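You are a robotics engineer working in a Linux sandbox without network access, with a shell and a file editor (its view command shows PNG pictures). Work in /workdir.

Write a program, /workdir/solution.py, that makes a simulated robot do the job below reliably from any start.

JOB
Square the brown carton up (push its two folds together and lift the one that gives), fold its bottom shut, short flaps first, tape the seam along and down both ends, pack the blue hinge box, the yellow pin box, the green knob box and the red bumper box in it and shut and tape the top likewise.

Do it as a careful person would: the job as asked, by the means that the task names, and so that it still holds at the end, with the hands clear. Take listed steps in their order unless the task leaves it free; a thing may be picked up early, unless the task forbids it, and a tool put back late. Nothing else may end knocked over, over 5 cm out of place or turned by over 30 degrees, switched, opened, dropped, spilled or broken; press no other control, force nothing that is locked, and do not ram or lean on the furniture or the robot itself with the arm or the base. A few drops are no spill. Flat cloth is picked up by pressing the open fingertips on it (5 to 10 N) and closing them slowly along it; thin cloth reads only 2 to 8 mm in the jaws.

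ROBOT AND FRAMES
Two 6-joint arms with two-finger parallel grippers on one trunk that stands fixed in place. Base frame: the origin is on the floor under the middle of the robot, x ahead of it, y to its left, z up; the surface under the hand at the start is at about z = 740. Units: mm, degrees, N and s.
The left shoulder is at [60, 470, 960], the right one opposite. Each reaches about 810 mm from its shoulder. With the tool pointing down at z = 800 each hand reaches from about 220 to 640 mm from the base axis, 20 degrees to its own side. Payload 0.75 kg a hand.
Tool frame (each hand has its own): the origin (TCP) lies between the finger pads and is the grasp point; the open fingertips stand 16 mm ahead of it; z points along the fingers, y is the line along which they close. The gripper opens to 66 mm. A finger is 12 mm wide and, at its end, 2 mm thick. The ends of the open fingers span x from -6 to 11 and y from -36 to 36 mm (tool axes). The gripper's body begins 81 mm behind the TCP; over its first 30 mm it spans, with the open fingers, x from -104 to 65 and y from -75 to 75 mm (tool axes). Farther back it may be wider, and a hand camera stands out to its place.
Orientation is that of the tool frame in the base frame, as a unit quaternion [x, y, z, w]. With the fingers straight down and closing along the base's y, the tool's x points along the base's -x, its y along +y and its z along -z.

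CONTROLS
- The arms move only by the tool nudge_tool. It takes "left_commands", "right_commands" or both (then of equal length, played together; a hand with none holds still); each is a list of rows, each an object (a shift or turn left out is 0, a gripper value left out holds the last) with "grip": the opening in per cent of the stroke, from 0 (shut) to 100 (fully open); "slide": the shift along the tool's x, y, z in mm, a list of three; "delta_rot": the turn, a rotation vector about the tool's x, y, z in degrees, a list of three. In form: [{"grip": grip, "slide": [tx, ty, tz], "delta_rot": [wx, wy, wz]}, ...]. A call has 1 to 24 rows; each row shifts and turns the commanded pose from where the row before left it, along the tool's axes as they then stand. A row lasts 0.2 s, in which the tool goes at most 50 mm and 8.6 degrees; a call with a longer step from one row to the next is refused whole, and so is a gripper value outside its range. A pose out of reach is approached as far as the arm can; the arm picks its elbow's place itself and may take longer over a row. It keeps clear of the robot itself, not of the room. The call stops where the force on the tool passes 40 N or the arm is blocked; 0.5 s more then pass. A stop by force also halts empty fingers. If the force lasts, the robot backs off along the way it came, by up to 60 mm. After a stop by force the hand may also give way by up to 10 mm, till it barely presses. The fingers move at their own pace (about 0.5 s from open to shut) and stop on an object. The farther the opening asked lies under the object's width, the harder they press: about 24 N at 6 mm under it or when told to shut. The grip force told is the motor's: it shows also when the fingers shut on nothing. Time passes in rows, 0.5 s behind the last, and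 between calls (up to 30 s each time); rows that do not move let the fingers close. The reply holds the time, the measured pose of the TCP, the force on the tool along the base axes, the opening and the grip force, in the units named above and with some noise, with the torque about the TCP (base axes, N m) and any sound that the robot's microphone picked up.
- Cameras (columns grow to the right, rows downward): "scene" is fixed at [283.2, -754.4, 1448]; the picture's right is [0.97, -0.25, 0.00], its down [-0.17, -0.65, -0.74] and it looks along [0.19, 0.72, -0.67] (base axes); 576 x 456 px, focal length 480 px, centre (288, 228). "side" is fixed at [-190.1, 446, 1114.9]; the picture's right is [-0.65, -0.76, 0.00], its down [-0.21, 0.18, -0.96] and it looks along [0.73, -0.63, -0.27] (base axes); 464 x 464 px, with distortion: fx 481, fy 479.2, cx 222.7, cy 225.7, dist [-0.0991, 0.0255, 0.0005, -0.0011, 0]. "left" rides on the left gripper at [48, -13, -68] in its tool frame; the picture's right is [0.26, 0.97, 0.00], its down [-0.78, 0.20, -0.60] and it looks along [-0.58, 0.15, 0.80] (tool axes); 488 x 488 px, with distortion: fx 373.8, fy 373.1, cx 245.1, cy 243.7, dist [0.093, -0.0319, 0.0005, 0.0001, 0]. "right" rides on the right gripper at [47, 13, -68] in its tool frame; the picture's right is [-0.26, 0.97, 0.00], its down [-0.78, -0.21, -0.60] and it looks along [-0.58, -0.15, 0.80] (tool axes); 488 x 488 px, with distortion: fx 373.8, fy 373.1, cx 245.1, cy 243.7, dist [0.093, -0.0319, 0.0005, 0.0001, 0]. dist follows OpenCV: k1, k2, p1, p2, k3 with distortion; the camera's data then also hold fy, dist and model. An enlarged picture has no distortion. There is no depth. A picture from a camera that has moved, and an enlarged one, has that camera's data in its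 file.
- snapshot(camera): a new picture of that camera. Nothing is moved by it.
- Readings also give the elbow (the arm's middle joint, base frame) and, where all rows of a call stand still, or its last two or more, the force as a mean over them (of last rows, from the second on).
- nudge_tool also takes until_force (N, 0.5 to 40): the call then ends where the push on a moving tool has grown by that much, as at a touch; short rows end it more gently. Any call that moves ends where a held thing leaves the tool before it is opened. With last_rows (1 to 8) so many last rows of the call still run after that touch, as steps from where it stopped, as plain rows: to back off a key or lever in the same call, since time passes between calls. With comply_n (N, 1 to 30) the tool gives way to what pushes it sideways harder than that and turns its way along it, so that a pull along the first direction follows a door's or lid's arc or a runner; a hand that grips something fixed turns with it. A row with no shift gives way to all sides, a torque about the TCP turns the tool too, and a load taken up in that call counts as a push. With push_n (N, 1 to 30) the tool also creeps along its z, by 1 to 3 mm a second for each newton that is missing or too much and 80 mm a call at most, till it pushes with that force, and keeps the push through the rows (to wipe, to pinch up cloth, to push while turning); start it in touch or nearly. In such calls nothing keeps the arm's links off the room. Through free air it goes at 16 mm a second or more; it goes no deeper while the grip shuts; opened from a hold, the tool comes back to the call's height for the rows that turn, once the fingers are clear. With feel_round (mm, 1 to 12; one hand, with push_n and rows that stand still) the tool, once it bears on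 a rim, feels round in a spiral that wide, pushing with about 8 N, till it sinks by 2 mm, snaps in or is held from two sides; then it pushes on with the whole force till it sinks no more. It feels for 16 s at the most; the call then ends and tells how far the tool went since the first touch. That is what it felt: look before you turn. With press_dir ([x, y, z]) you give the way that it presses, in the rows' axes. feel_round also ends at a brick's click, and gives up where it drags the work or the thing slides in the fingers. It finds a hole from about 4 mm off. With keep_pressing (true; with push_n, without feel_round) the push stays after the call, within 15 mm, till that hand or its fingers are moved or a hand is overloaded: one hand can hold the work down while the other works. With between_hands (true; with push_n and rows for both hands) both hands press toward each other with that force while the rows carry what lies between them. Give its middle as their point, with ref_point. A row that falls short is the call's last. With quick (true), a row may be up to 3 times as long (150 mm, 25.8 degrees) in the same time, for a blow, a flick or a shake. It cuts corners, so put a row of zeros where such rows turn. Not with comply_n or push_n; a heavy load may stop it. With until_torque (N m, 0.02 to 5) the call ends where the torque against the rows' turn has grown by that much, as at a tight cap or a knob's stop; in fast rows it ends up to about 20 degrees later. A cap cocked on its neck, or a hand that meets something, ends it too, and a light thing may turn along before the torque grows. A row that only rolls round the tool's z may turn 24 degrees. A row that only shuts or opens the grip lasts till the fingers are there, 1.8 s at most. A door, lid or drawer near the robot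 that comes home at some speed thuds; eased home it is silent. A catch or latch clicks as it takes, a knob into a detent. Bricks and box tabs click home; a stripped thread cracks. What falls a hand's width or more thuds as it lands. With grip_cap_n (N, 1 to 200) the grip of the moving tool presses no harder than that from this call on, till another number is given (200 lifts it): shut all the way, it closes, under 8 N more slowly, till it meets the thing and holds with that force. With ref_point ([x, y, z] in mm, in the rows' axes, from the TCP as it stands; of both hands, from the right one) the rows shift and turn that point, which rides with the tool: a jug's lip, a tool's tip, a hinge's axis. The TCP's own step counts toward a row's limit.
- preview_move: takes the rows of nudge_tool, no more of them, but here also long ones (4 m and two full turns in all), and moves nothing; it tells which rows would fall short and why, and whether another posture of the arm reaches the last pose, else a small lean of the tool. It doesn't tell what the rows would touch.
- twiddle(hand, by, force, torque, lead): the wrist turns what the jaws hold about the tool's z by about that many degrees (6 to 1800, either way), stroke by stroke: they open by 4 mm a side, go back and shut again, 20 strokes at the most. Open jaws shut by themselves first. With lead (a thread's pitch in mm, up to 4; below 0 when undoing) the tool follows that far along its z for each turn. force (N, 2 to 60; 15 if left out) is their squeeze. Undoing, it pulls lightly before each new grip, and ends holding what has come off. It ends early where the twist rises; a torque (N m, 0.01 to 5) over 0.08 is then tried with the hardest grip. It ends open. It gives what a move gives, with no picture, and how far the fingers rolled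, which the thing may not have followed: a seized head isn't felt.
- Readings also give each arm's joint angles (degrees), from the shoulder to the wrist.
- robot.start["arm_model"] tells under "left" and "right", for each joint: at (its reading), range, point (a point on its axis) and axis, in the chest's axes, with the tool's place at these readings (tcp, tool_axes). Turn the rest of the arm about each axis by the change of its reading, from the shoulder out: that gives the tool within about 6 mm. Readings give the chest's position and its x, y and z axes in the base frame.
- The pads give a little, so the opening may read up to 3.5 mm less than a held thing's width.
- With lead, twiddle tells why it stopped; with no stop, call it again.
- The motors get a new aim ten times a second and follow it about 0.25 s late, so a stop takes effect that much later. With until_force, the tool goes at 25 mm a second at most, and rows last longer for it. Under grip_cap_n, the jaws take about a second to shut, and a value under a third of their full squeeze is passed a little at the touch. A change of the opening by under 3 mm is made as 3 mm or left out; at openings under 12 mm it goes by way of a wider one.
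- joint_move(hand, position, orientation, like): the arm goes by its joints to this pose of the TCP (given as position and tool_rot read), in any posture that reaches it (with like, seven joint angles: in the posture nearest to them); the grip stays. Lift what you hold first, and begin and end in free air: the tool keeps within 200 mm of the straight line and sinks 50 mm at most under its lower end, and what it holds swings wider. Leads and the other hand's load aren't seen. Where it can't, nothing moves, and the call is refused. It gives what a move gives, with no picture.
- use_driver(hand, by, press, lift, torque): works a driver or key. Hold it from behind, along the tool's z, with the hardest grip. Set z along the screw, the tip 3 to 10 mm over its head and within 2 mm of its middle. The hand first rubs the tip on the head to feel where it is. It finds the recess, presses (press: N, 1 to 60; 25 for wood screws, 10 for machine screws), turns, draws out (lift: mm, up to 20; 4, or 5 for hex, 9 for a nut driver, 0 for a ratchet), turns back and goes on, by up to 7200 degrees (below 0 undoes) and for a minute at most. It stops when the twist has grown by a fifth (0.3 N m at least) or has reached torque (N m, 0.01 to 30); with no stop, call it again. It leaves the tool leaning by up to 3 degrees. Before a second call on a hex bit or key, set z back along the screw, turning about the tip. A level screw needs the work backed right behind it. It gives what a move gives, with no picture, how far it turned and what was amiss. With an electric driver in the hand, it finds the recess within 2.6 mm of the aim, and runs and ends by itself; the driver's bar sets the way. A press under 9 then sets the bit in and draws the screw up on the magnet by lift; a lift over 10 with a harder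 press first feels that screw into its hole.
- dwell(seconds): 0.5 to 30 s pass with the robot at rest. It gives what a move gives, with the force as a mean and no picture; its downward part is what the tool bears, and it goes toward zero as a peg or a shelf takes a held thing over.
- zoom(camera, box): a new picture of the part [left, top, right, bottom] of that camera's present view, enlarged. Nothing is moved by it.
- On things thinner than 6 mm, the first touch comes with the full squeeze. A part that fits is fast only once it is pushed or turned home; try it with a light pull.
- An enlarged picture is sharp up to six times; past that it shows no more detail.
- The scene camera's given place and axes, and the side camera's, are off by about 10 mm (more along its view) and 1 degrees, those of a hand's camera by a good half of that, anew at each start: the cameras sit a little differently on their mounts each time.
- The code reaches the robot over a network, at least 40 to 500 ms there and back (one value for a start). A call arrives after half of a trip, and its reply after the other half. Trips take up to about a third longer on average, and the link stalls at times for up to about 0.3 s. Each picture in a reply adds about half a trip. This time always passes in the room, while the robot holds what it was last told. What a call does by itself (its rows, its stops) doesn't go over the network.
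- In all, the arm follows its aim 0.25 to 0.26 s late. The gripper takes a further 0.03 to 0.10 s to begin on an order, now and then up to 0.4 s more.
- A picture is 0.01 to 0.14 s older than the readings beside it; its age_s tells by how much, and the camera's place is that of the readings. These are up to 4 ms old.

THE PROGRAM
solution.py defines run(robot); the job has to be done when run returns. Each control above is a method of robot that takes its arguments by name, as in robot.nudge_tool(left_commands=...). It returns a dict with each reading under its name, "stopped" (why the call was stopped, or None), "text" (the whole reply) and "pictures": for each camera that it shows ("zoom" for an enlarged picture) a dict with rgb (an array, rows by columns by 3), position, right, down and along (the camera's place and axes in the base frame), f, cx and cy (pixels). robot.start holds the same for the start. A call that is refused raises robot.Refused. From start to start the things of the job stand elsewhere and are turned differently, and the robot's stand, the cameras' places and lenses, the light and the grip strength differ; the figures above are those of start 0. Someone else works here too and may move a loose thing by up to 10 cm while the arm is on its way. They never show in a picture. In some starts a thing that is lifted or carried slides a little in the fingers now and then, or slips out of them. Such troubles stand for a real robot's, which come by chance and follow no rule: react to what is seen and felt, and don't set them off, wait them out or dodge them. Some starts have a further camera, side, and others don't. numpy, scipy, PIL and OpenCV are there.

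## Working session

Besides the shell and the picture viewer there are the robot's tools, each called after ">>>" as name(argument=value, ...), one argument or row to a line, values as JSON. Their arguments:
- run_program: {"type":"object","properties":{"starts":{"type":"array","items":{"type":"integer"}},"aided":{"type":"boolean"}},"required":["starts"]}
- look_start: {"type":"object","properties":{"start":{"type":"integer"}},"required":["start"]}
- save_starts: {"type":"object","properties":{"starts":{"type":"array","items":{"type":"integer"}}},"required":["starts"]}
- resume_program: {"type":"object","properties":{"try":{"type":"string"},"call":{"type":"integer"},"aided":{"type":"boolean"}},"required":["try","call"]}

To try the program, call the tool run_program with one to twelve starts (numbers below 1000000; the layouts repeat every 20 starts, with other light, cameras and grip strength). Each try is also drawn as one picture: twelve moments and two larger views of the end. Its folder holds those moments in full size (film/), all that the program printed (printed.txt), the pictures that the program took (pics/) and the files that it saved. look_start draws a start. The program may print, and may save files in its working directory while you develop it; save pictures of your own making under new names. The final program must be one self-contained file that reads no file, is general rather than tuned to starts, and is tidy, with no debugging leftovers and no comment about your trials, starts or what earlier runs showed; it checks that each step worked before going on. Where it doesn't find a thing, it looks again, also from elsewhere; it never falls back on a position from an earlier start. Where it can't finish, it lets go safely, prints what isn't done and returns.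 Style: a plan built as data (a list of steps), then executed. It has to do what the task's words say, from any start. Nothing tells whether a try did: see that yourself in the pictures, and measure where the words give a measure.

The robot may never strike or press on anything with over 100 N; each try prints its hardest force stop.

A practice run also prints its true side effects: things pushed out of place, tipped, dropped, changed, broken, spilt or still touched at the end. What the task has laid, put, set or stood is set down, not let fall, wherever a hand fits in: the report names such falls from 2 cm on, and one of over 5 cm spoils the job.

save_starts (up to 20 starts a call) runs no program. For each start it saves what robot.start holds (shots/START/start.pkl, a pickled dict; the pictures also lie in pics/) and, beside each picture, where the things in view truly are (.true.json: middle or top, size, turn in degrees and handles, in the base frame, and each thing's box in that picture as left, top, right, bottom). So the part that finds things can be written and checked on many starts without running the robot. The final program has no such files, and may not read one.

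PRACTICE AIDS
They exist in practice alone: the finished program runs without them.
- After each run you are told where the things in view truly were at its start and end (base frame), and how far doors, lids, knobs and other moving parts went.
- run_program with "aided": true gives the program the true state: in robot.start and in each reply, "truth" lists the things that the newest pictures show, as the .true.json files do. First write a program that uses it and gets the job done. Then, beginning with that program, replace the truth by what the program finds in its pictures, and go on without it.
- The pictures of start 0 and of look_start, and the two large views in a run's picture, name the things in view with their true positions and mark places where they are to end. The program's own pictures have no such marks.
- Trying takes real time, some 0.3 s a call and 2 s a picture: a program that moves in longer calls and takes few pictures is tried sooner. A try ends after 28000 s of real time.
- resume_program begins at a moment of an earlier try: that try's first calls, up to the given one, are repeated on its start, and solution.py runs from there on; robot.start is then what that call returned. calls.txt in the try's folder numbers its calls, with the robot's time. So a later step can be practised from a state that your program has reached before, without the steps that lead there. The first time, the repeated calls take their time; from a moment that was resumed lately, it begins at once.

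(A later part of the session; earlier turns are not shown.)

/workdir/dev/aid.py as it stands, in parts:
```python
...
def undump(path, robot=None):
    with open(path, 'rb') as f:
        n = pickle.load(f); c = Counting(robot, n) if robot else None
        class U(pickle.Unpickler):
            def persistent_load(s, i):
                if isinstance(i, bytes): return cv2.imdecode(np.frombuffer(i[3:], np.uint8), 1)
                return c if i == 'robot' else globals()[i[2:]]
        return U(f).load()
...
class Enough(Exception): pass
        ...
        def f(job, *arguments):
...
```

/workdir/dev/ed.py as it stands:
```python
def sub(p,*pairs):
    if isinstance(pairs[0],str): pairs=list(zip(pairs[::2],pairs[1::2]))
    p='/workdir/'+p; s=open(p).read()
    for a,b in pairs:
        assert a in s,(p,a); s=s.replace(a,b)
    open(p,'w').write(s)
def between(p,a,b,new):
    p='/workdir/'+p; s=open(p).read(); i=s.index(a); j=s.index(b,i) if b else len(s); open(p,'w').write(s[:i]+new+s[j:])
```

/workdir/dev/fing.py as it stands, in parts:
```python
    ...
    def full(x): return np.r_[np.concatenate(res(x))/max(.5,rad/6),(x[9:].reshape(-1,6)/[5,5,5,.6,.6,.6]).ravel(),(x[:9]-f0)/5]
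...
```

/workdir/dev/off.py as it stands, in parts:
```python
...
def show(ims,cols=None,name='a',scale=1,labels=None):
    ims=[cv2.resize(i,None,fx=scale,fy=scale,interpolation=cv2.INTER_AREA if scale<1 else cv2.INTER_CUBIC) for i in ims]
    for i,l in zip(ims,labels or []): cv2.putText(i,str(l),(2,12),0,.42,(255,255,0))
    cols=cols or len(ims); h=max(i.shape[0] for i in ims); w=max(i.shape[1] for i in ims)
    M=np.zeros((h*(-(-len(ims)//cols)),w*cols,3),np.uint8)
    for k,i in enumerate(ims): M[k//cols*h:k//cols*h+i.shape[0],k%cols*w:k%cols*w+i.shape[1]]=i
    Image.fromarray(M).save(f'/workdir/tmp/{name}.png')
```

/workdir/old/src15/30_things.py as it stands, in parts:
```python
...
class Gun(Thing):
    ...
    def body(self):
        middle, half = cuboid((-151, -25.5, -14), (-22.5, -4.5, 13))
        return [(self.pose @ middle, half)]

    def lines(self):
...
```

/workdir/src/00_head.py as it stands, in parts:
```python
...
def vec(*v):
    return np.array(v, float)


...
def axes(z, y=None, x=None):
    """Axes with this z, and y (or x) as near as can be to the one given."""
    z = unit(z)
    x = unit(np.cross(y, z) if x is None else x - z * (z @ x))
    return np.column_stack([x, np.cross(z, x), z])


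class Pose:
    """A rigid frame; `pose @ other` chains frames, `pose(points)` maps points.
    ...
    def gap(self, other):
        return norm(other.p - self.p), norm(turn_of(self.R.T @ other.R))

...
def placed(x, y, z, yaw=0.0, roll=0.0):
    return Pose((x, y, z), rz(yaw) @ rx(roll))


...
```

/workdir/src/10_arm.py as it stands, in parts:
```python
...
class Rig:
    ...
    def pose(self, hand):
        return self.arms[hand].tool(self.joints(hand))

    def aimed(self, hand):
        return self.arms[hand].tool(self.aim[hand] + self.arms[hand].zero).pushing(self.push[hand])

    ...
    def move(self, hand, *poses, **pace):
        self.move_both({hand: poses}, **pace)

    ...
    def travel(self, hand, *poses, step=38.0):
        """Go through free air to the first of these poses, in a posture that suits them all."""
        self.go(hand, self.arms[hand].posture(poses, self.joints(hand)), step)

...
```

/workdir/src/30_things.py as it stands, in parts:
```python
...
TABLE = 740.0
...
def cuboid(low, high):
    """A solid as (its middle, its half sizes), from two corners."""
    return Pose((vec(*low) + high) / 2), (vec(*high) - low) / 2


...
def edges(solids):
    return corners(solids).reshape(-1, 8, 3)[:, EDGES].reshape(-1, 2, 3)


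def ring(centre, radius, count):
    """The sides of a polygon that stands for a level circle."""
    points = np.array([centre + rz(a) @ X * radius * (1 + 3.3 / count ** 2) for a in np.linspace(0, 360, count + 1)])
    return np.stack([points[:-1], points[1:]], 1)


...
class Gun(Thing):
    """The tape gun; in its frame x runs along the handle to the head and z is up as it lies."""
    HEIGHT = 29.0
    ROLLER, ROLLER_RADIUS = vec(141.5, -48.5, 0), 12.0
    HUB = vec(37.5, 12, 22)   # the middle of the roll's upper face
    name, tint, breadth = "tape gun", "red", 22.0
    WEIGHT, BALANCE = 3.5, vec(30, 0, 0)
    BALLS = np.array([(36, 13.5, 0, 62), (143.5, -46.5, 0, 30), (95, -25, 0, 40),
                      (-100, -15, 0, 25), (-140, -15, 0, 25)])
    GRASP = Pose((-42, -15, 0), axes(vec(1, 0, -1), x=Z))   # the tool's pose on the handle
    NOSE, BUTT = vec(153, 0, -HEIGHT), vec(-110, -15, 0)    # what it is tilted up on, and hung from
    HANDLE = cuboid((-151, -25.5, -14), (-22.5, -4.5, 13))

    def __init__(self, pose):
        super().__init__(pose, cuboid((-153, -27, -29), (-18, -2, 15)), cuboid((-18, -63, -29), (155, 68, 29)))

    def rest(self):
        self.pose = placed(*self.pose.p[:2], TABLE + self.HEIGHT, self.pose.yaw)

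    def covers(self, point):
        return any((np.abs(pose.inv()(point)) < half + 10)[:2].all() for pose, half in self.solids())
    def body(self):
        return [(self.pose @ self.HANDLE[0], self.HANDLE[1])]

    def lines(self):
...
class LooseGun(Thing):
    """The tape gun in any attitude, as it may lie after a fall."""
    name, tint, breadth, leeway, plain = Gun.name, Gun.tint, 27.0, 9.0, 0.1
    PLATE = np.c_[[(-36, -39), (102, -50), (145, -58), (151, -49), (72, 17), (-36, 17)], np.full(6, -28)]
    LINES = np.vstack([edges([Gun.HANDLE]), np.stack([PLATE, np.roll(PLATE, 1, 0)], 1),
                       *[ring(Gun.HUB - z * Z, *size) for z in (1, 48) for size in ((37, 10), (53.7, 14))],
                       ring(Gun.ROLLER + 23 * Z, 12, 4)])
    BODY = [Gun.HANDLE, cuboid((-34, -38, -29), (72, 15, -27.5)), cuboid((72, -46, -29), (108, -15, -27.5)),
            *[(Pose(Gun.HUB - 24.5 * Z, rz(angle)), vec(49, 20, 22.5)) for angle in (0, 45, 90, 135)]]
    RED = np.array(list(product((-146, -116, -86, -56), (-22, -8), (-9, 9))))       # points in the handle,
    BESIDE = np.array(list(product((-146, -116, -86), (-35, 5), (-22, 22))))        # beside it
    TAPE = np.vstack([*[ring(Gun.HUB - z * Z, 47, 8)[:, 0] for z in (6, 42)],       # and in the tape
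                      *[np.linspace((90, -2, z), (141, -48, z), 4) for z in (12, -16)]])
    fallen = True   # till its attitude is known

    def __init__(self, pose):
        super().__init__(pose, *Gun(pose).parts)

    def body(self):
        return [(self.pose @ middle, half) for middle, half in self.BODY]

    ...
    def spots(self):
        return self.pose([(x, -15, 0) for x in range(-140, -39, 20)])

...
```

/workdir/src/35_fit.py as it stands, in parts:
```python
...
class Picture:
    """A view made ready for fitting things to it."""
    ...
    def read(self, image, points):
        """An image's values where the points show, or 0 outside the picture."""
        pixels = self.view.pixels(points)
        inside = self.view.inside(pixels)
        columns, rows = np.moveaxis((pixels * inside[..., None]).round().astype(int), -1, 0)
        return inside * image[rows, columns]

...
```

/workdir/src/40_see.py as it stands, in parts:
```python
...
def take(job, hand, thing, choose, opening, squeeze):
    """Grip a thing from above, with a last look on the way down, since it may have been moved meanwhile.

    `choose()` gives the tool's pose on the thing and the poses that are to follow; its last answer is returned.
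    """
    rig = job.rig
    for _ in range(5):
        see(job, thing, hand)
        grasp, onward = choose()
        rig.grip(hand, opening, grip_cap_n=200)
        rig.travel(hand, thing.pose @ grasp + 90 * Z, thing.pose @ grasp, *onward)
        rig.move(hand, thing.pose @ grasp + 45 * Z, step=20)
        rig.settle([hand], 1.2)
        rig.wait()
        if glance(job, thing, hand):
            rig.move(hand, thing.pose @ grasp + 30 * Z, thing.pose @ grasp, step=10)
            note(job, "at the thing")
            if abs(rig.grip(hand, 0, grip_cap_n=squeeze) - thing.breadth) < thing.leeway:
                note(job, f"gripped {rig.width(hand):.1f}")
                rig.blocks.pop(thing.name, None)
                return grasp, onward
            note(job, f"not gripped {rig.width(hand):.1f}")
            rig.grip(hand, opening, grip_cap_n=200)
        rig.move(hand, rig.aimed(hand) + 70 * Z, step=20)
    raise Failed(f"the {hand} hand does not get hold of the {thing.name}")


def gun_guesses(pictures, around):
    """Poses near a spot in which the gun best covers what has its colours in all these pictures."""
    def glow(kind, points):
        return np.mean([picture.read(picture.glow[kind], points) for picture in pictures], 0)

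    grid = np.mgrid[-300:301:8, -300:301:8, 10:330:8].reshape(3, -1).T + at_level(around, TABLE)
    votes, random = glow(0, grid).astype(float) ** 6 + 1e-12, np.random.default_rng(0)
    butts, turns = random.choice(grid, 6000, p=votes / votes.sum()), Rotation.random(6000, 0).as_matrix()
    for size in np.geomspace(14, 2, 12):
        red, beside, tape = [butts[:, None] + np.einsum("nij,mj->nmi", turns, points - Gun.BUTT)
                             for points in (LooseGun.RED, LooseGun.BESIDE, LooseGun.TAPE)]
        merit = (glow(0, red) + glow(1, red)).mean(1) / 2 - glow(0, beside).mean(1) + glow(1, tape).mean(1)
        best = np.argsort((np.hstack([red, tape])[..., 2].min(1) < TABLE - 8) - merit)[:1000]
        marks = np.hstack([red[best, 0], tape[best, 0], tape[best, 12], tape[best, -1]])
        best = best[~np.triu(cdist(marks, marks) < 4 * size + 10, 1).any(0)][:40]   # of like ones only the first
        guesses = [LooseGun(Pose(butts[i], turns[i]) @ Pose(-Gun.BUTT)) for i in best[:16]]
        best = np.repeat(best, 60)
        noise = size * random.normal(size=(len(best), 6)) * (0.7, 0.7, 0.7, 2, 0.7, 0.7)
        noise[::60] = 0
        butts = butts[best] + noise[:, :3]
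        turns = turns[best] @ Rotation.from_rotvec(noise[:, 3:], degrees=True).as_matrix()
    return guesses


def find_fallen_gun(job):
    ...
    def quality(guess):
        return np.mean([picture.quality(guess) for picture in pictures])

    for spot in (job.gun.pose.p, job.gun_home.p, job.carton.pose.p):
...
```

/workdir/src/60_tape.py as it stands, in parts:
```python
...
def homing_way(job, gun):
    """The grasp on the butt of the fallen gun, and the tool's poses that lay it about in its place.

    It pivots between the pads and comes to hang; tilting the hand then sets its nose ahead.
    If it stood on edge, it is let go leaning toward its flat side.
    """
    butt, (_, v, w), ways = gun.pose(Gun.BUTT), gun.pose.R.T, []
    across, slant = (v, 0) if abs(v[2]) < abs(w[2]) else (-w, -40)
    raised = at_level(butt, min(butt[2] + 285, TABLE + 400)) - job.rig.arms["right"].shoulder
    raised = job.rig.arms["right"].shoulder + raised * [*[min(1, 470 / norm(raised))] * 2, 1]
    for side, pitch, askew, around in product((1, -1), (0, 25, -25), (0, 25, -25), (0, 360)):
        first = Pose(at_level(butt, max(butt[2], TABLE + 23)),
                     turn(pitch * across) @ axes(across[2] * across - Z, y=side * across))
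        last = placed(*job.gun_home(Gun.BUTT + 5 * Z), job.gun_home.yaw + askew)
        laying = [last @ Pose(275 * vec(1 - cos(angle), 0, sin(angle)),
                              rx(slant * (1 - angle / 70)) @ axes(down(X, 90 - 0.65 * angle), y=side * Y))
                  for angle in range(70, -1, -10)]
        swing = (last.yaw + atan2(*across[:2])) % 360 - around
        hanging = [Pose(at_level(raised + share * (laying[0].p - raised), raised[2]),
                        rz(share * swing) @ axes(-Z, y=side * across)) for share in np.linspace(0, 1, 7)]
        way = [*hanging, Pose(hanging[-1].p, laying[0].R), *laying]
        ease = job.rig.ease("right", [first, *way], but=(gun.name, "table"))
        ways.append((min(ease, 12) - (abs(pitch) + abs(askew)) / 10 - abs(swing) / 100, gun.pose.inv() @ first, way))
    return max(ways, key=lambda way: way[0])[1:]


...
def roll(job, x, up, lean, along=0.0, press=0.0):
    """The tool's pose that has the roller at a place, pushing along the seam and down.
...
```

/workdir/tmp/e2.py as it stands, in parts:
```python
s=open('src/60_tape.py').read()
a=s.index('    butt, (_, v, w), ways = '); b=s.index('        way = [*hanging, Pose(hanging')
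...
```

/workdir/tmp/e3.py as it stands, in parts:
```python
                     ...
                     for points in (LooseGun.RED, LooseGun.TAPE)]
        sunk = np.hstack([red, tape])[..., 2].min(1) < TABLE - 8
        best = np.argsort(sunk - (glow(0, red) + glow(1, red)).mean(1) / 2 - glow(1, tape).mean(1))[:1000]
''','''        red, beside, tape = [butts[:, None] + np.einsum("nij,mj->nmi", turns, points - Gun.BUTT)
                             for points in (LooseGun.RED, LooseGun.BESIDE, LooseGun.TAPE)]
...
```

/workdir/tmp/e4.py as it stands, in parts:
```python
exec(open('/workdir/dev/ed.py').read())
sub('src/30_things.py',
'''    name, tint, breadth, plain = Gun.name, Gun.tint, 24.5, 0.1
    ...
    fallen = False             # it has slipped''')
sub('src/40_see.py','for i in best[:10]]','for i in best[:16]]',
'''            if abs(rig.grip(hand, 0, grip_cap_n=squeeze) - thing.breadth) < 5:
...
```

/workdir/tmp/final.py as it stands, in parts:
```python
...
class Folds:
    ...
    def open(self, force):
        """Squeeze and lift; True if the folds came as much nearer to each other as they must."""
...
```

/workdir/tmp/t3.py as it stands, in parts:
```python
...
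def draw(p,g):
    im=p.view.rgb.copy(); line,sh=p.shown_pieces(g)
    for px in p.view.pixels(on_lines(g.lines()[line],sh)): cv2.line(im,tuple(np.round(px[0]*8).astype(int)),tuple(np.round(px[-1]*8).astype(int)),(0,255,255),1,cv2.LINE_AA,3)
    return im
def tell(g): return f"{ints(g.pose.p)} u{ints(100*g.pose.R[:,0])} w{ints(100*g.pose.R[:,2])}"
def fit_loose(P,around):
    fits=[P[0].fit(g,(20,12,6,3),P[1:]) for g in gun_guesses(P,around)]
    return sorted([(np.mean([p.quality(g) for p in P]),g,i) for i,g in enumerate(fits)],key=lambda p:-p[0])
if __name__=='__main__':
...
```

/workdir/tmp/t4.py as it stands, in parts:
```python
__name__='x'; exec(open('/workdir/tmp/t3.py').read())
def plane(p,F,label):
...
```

View /workdir/tmp/a.png

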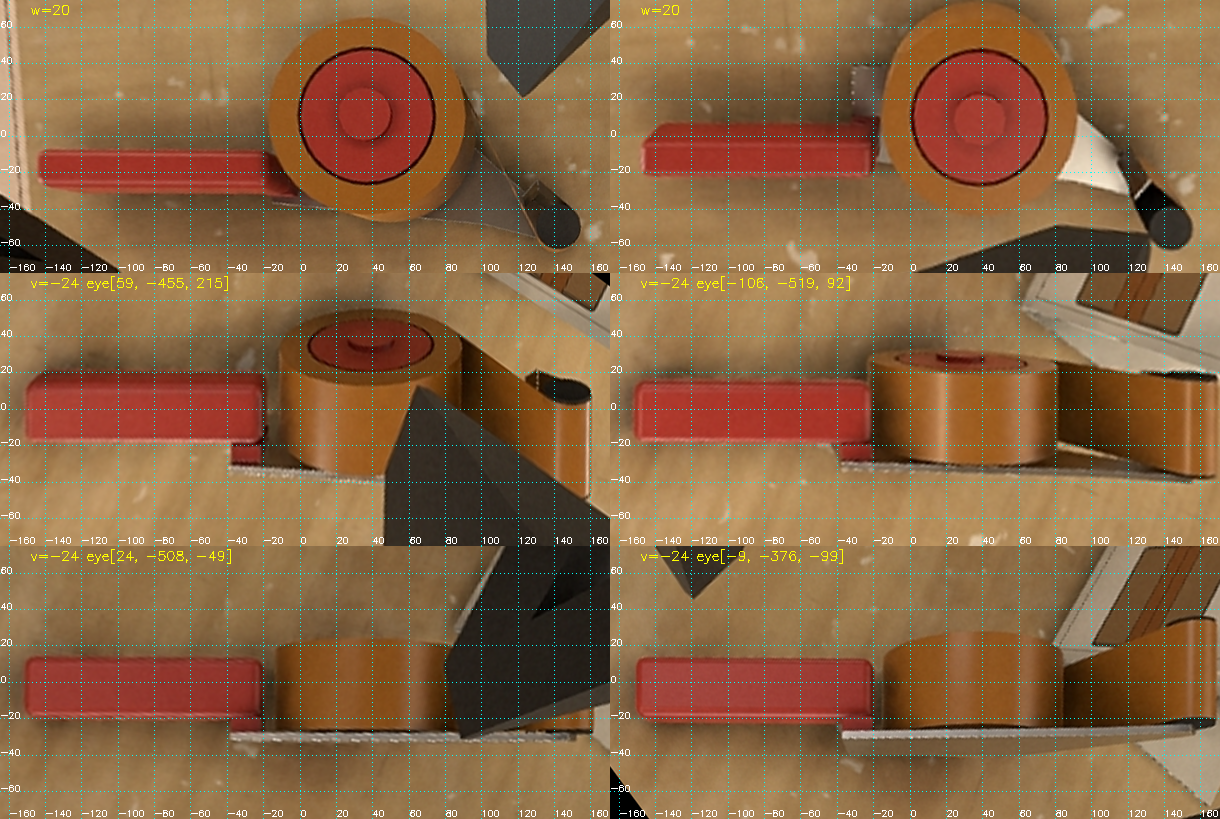

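```bash
cd /workdir && cat > tmp/e5.py <<'E'
exec(open('/workdir/dev/ed.py').read())
sub('src/30_things.py',
'''    HANDLE = cuboid((-151, -25.5, -14), (-22.5, -4.5, 13))
''','',
'''        return [(self.pose @ self.HANDLE[0], self.HANDLE[1])]
''','''        middle, half = cuboid((-151, -25.5, -14), (-22.5, -4.5, 13))
        return [(self.pose @ middle, half)]
''',
'''    PLATE = np.c_[[(-36, -39), (102, -50), (145, -58), (151, -49), (72, 17), (-36, 17)], np.full(6, -28)]
    LINES = np.vstack([edges([Gun.HANDLE]), np.stack([PLATE, np.roll(PLATE, 1, 0)], 1),
                       *[ring(Gun.HUB - z * Z, *size) for z in (1, 48) for size in ((37, 10), (53.7, 14))],
                       ring(Gun.ROLLER + 23 * Z, 12, 4)])
    BODY = [Gun.HANDLE, cuboid((-34, -38, -29), (72, 15, -27.5)), cuboid((72, -46, -29), (108, -15, -27.5)),
''','''    HANDLE = cuboid((-151, -25.5, -18.5), (-22.5, -4.5, 12.5))
    PLATE = np.c_[[(-36, -39), (102, -50), (145, -58), (151, -49), (72, 17), (-36, 17)], np.full(6, -28)]
    LINES = np.vstack([edges([HANDLE]), np.stack([PLATE, np.roll(PLATE, 1, 0)], 1),
                       *[ring(Gun.HUB - z * Z, *size) for z in (1, 48) for size in ((37, 10), (53.7, 14))],
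                       ring(Gun.ROLLER + 23 * Z, 12, 4), [[(90, 26, 21), (122, -36, 21)]]])
    BODY = [HANDLE, cuboid((-34, -38, -29), (72, 15, -27.5)), cuboid((72, -46, -29), (108, -15, -27.5)),
''',
'''(-22, -8), (-9, 9))))       # points''','''(-22, -8), (-13, 7))))      # points''',
'''(-35, 5), (-22, 22))))''','''(-35, 5), (-27, 21))))''',
'''np.linspace((90, -2, z), (141, -48, z), 4)''','''np.linspace((97, 10, z), (138, -50, z), 4)''',
'''        return self.pose([(x, -15, 0) for x in range(-140, -39, 20)])''','''        return self.pose([(x, -15, -3) for x in range(-140, -39, 20)])''',
'''vec(-110, -15, 0)    # what''','''vec(-110, -15, -3)   # what''')
sub('src/40_see.py',
'''        best = np.argsort((np.hstack([red, tape])[..., 2].min(1) < TABLE - 8) - merit)[:1000]
''','''        sunk = np.hstack([red, tape])[..., 2].min(1) < TABLE - 8
        best = np.argsort(sunk + 0.3 * cant(turns) - merit)[:1000]
''',
'''def gun_guesses(''','''def cant(turns):
    """How far a gun with these axes is from lying flat or standing on edge, as it mostly does."""
    return np.abs(turns[..., 2, 1:]).min(-1)


def gun_guesses(''',
'''        return np.mean([picture.quality(guess) for picture in pictures])
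''','''        return np.mean([picture.quality(guess) for picture in pictures]) - 0.1 * cant(guess.pose.R)
''',
'''        rig.travel(hand, thing.pose @ grasp + 90 * Z, thing.pose @ grasp, *onward)
        rig.move(hand, thing.pose @ grasp + 45 * Z, step=20)
''','''        up = axes((thing.pose @ grasp).R[:, 1], x=Z)[:, 0]   # square to the line along which the fingers close
        rig.travel(hand, thing.pose @ grasp + 90 * up, thing.pose @ grasp, *onward)
        rig.move(hand, thing.pose @ grasp + 45 * up, step=20)
''','''thing.pose @ grasp + 30 * Z, thing''','''thing.pose @ grasp + 30 * up, thing''',
'''rig.aimed(hand) + 70 * Z, step=20)''','''rig.aimed(hand) + 70 * up, step=20)''')
sub('src/60_tape.py','Gun.BUTT + 5 * Z','Gun.BUTT + 4 * Z')
s=open('tmp/t3.py').read().replace('(np.mean([p.quality(g) for p in P]),g,i)','(np.mean([p.quality(g) for p in P])-0.1*cant(g.pose.R),g,i)'); open('tmp/t3.py','w').write(s)
E
python3 tmp/e5.py; cat > tmp/t6.py <<'E'
__name__='x'; exec(open('/workdir/tmp/t3.py').read())
def G(p,u,w): return Pose(p,axes(w,x=np.array(u,float)))
L=sorted(glob.glob('/workdir/runs/109_start374/see_*loose.pk'))
def R(a,b): return [f for f in sorted(glob.glob('/workdir/runs/110_start374/see_*.pk')) if a<=int(f.split('see_')[1][:3])<=b and ('loose' in f or 'tape' in f)]
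sets=[(L[:10],placed(562,-634.5,773,85.5)),(L[14:22],G((539,-498,791),(86,37,36),(-40,92,0))),
      ([f'/workdir/runs/108_start374/see_{n}_tape.pk' for n in (281,284,287,293,299,305)],G((494,-638,792),(-46,82,34),(-87,-49,0))),
      (sorted(glob.glob('/workdir/runs/106_start374/see_*fallen.pk'))[1:7],G((359,-618,769),(-54,84,4),(5,8,-100))),
      (R(350,366),None),(R(450,484),None),(R(560,584),None),(R(660,678),None)]
rnd=np.random.default_rng(1); ims=[]
for F,T in sets:
    P=[Picture(undump(f)['view']) for f in F]; out=[]
    if T is None:
        g=fit_loose(P,vec(430,-500,0))[0][1]; T=g.pose; print(tell(g)); ims+=[draw(p,g) for p in P[:4]]
    for k in range(8):
        sel=rnd.choice(len(P),3,replace=False); r=fit_loose([P[i] for i in sel],vec(430,-520,0)); d,a=r[0][1].pose.gap(T)
        out.append(f"{'' if d<12 and a<12 else '!'}{r[0][0]:.2f}/{r[0][2]}")
    print(*out)
show(ims,4,scale=.6)
E
time python3 tmp/t6.py
```

```text
0.25/15 !0.06/2 0.17/0 0.25/1 0.24/0 0.16/0 0.23/4 0.16/3
0.19/14 0.22/0 0.22/2 0.19/3 0.20/6 !0.16/15 0.18/0 !0.16/15
0.12/6 0.13/5 0.19/0 0.17/2 0.18/0 0.19/9 0.12/7 0.17/1
0.16/3 0.19/2 0.18/4 0.18/1 0.15/1 0.22/5 0.17/4 !0.10/1
[474, -392, 765] u[67, 74, 5] w[-5, 11, -99]
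0.17/0 0.15/2 0.14/1 0.16/3 0.14/0 0.17/0 0.15/0 0.15/0
[584, -560, 791] u[-1, 93, 35] w[-100, -2, 1]
0.15/2 !0.12/14 !0.12/15 0.16/12 0.15/7 !0.12/15 0.16/12 !0.10/6
[611, -478, 793] u[-22, 88, 43] w[-94, -7, -33]
0.17/5 !0.13/11 !0.13/9 !0.14/0 0.17/5 !0.27/10 !0.26/1 !0.27/10
[612, -494, 790] u[-17, 92, 36] w[-98, -19, 0]
0.20/5 0.20/5 0.20/5 0.21/10 0.21/0 0.21/2 0.21/10 0.20/0
real	2m24.776s
user	2m47.535s
sys	0m0.236s
```

```bash
cd /workdir && ls && wc -l src/* && cat dev/final.sh && cat dev/b.sh && cat tmp/p6.py
```

```text
cal
dev
final_v1.py
final_v2.py
old
pics
runs
shots
solution.py
src
start0
tmp
   157 src/00_head.py
   448 src/10_arm.py
   153 src/20_calib.py
   274 src/30_things.py
   197 src/35_fit.py
   242 src/40_see.py
   315 src/50_erect.py
   200 src/55_shut.py
   304 src/60_tape.py
    95 src/65_pack.py
   118 src/90_plan.py
  2503 total
#!/bin/bash
# dev/final.sh [out] -> the self-contained program
cd /workdir; OUT=${1:-solution.py}
cat src/*.py | grep -v '^\s*\(if .*: \)\?note(\|folds.job = job' > $OUT
python3 -m pyflakes $OUT; python3 -c "compile(open('$OUT').read(),'s','exec')"; wc -l $OUT
#!/bin/bash
# dev/b.sh "RESUME=..;LAST=..;TRUTH=.." [extra files]  -> solution.py (dev build)
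cd /workdir; S="$1"; shift
{ cat src/*.py dev/aid.py "$@"; echo "RESUME=None; LAST=99; PICTURES=True; TRUTH=('things','carton','gun','box','hold')"; echo "$S"; } > solution.py
python3 -m pyflakes solution.py 2>/dev/null | grep -v "redefinition\|imported but" | head; python3 -c "compile(open('solution.py').read(),'s','exec')"
# drop drill: let the gun fall at places on its way, and recover
def gun_truth(job):
    t = things(job).get('red tape gun'); return f"true {t['centre']} yaw{t['yaw']} tilt{t['tilt']} h{t['handles'][0]}" if t else 'true ?'
_ffg = find_fallen_gun
def find_fallen_gun(job):
    look = job.rig.look
    def looking(h):
        v = look(h); record(job, 'loose', v); return v
    job.rig.look = looking; job.rig.__class__.__getstate__ = lambda s: {k: v for k, v in vars(s).items() if k != 'look'}
    try: g = _ffg(job)
    finally: del job.rig.look; say(gun_truth(job))
    say(f'FOUND {ints(g.pose.p)} u{ints(100 * g.pose.R[:, 0])} w{ints(100 * g.pose.R[:, 2])}'); return g
def true_pose(job, thing, old=true_pose): return None if isinstance(thing, LooseGun) else old(job, thing)
def let_fall(job, where):
    rig = job.rig
    if where[0] == 'w':
        rising, carried = gun_ways(job, job.gun_home); way = [*rising, rising[-1] + 15 * Z, *carried]
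        if where[1] < len(way) - 1: rig.move('right', *way[-2:where[1] - 1:-1], step=25, swing=6)
    if where[0] == 't':
        rig.move('right', roll(job, -175, 50, CLIMB), roll(job, where[1], 50, 0), step=20)
    rig.grip('right', 36); rig.wait(1.5); rig.grip('right', 0); say(f'DROP {where} #{rig.robot.n} {gun_truth(job)}')
    _let_go(job)
def drill(job, wheres):
    for where in wheres:
        for again in range(3):
            try:
                if not job.hold:
                    hold_flaps(job); take_gun(job)
                break
            except Failed as why:
                say(f'FAILED #{job.rig.robot.n} {why}', True); _let_go(job)
        else: raise Enough
        say(f'IN HAND #{job.rig.robot.n}')
        if where: let_fall(job, where)
    put_gun_back(job); check_gun(job); raise Enough
def adopt(job, robot):
    rig = job.rig; rig.reply = robot.start
    for h in HANDS: rig.take_over(h)
    rig.robot.n = 263
    if rig.width('right') < 10: _let_go(job)
    try: drill(job, DROPS)
    except Enough: pass
    globals()['LAST'] = 0
```

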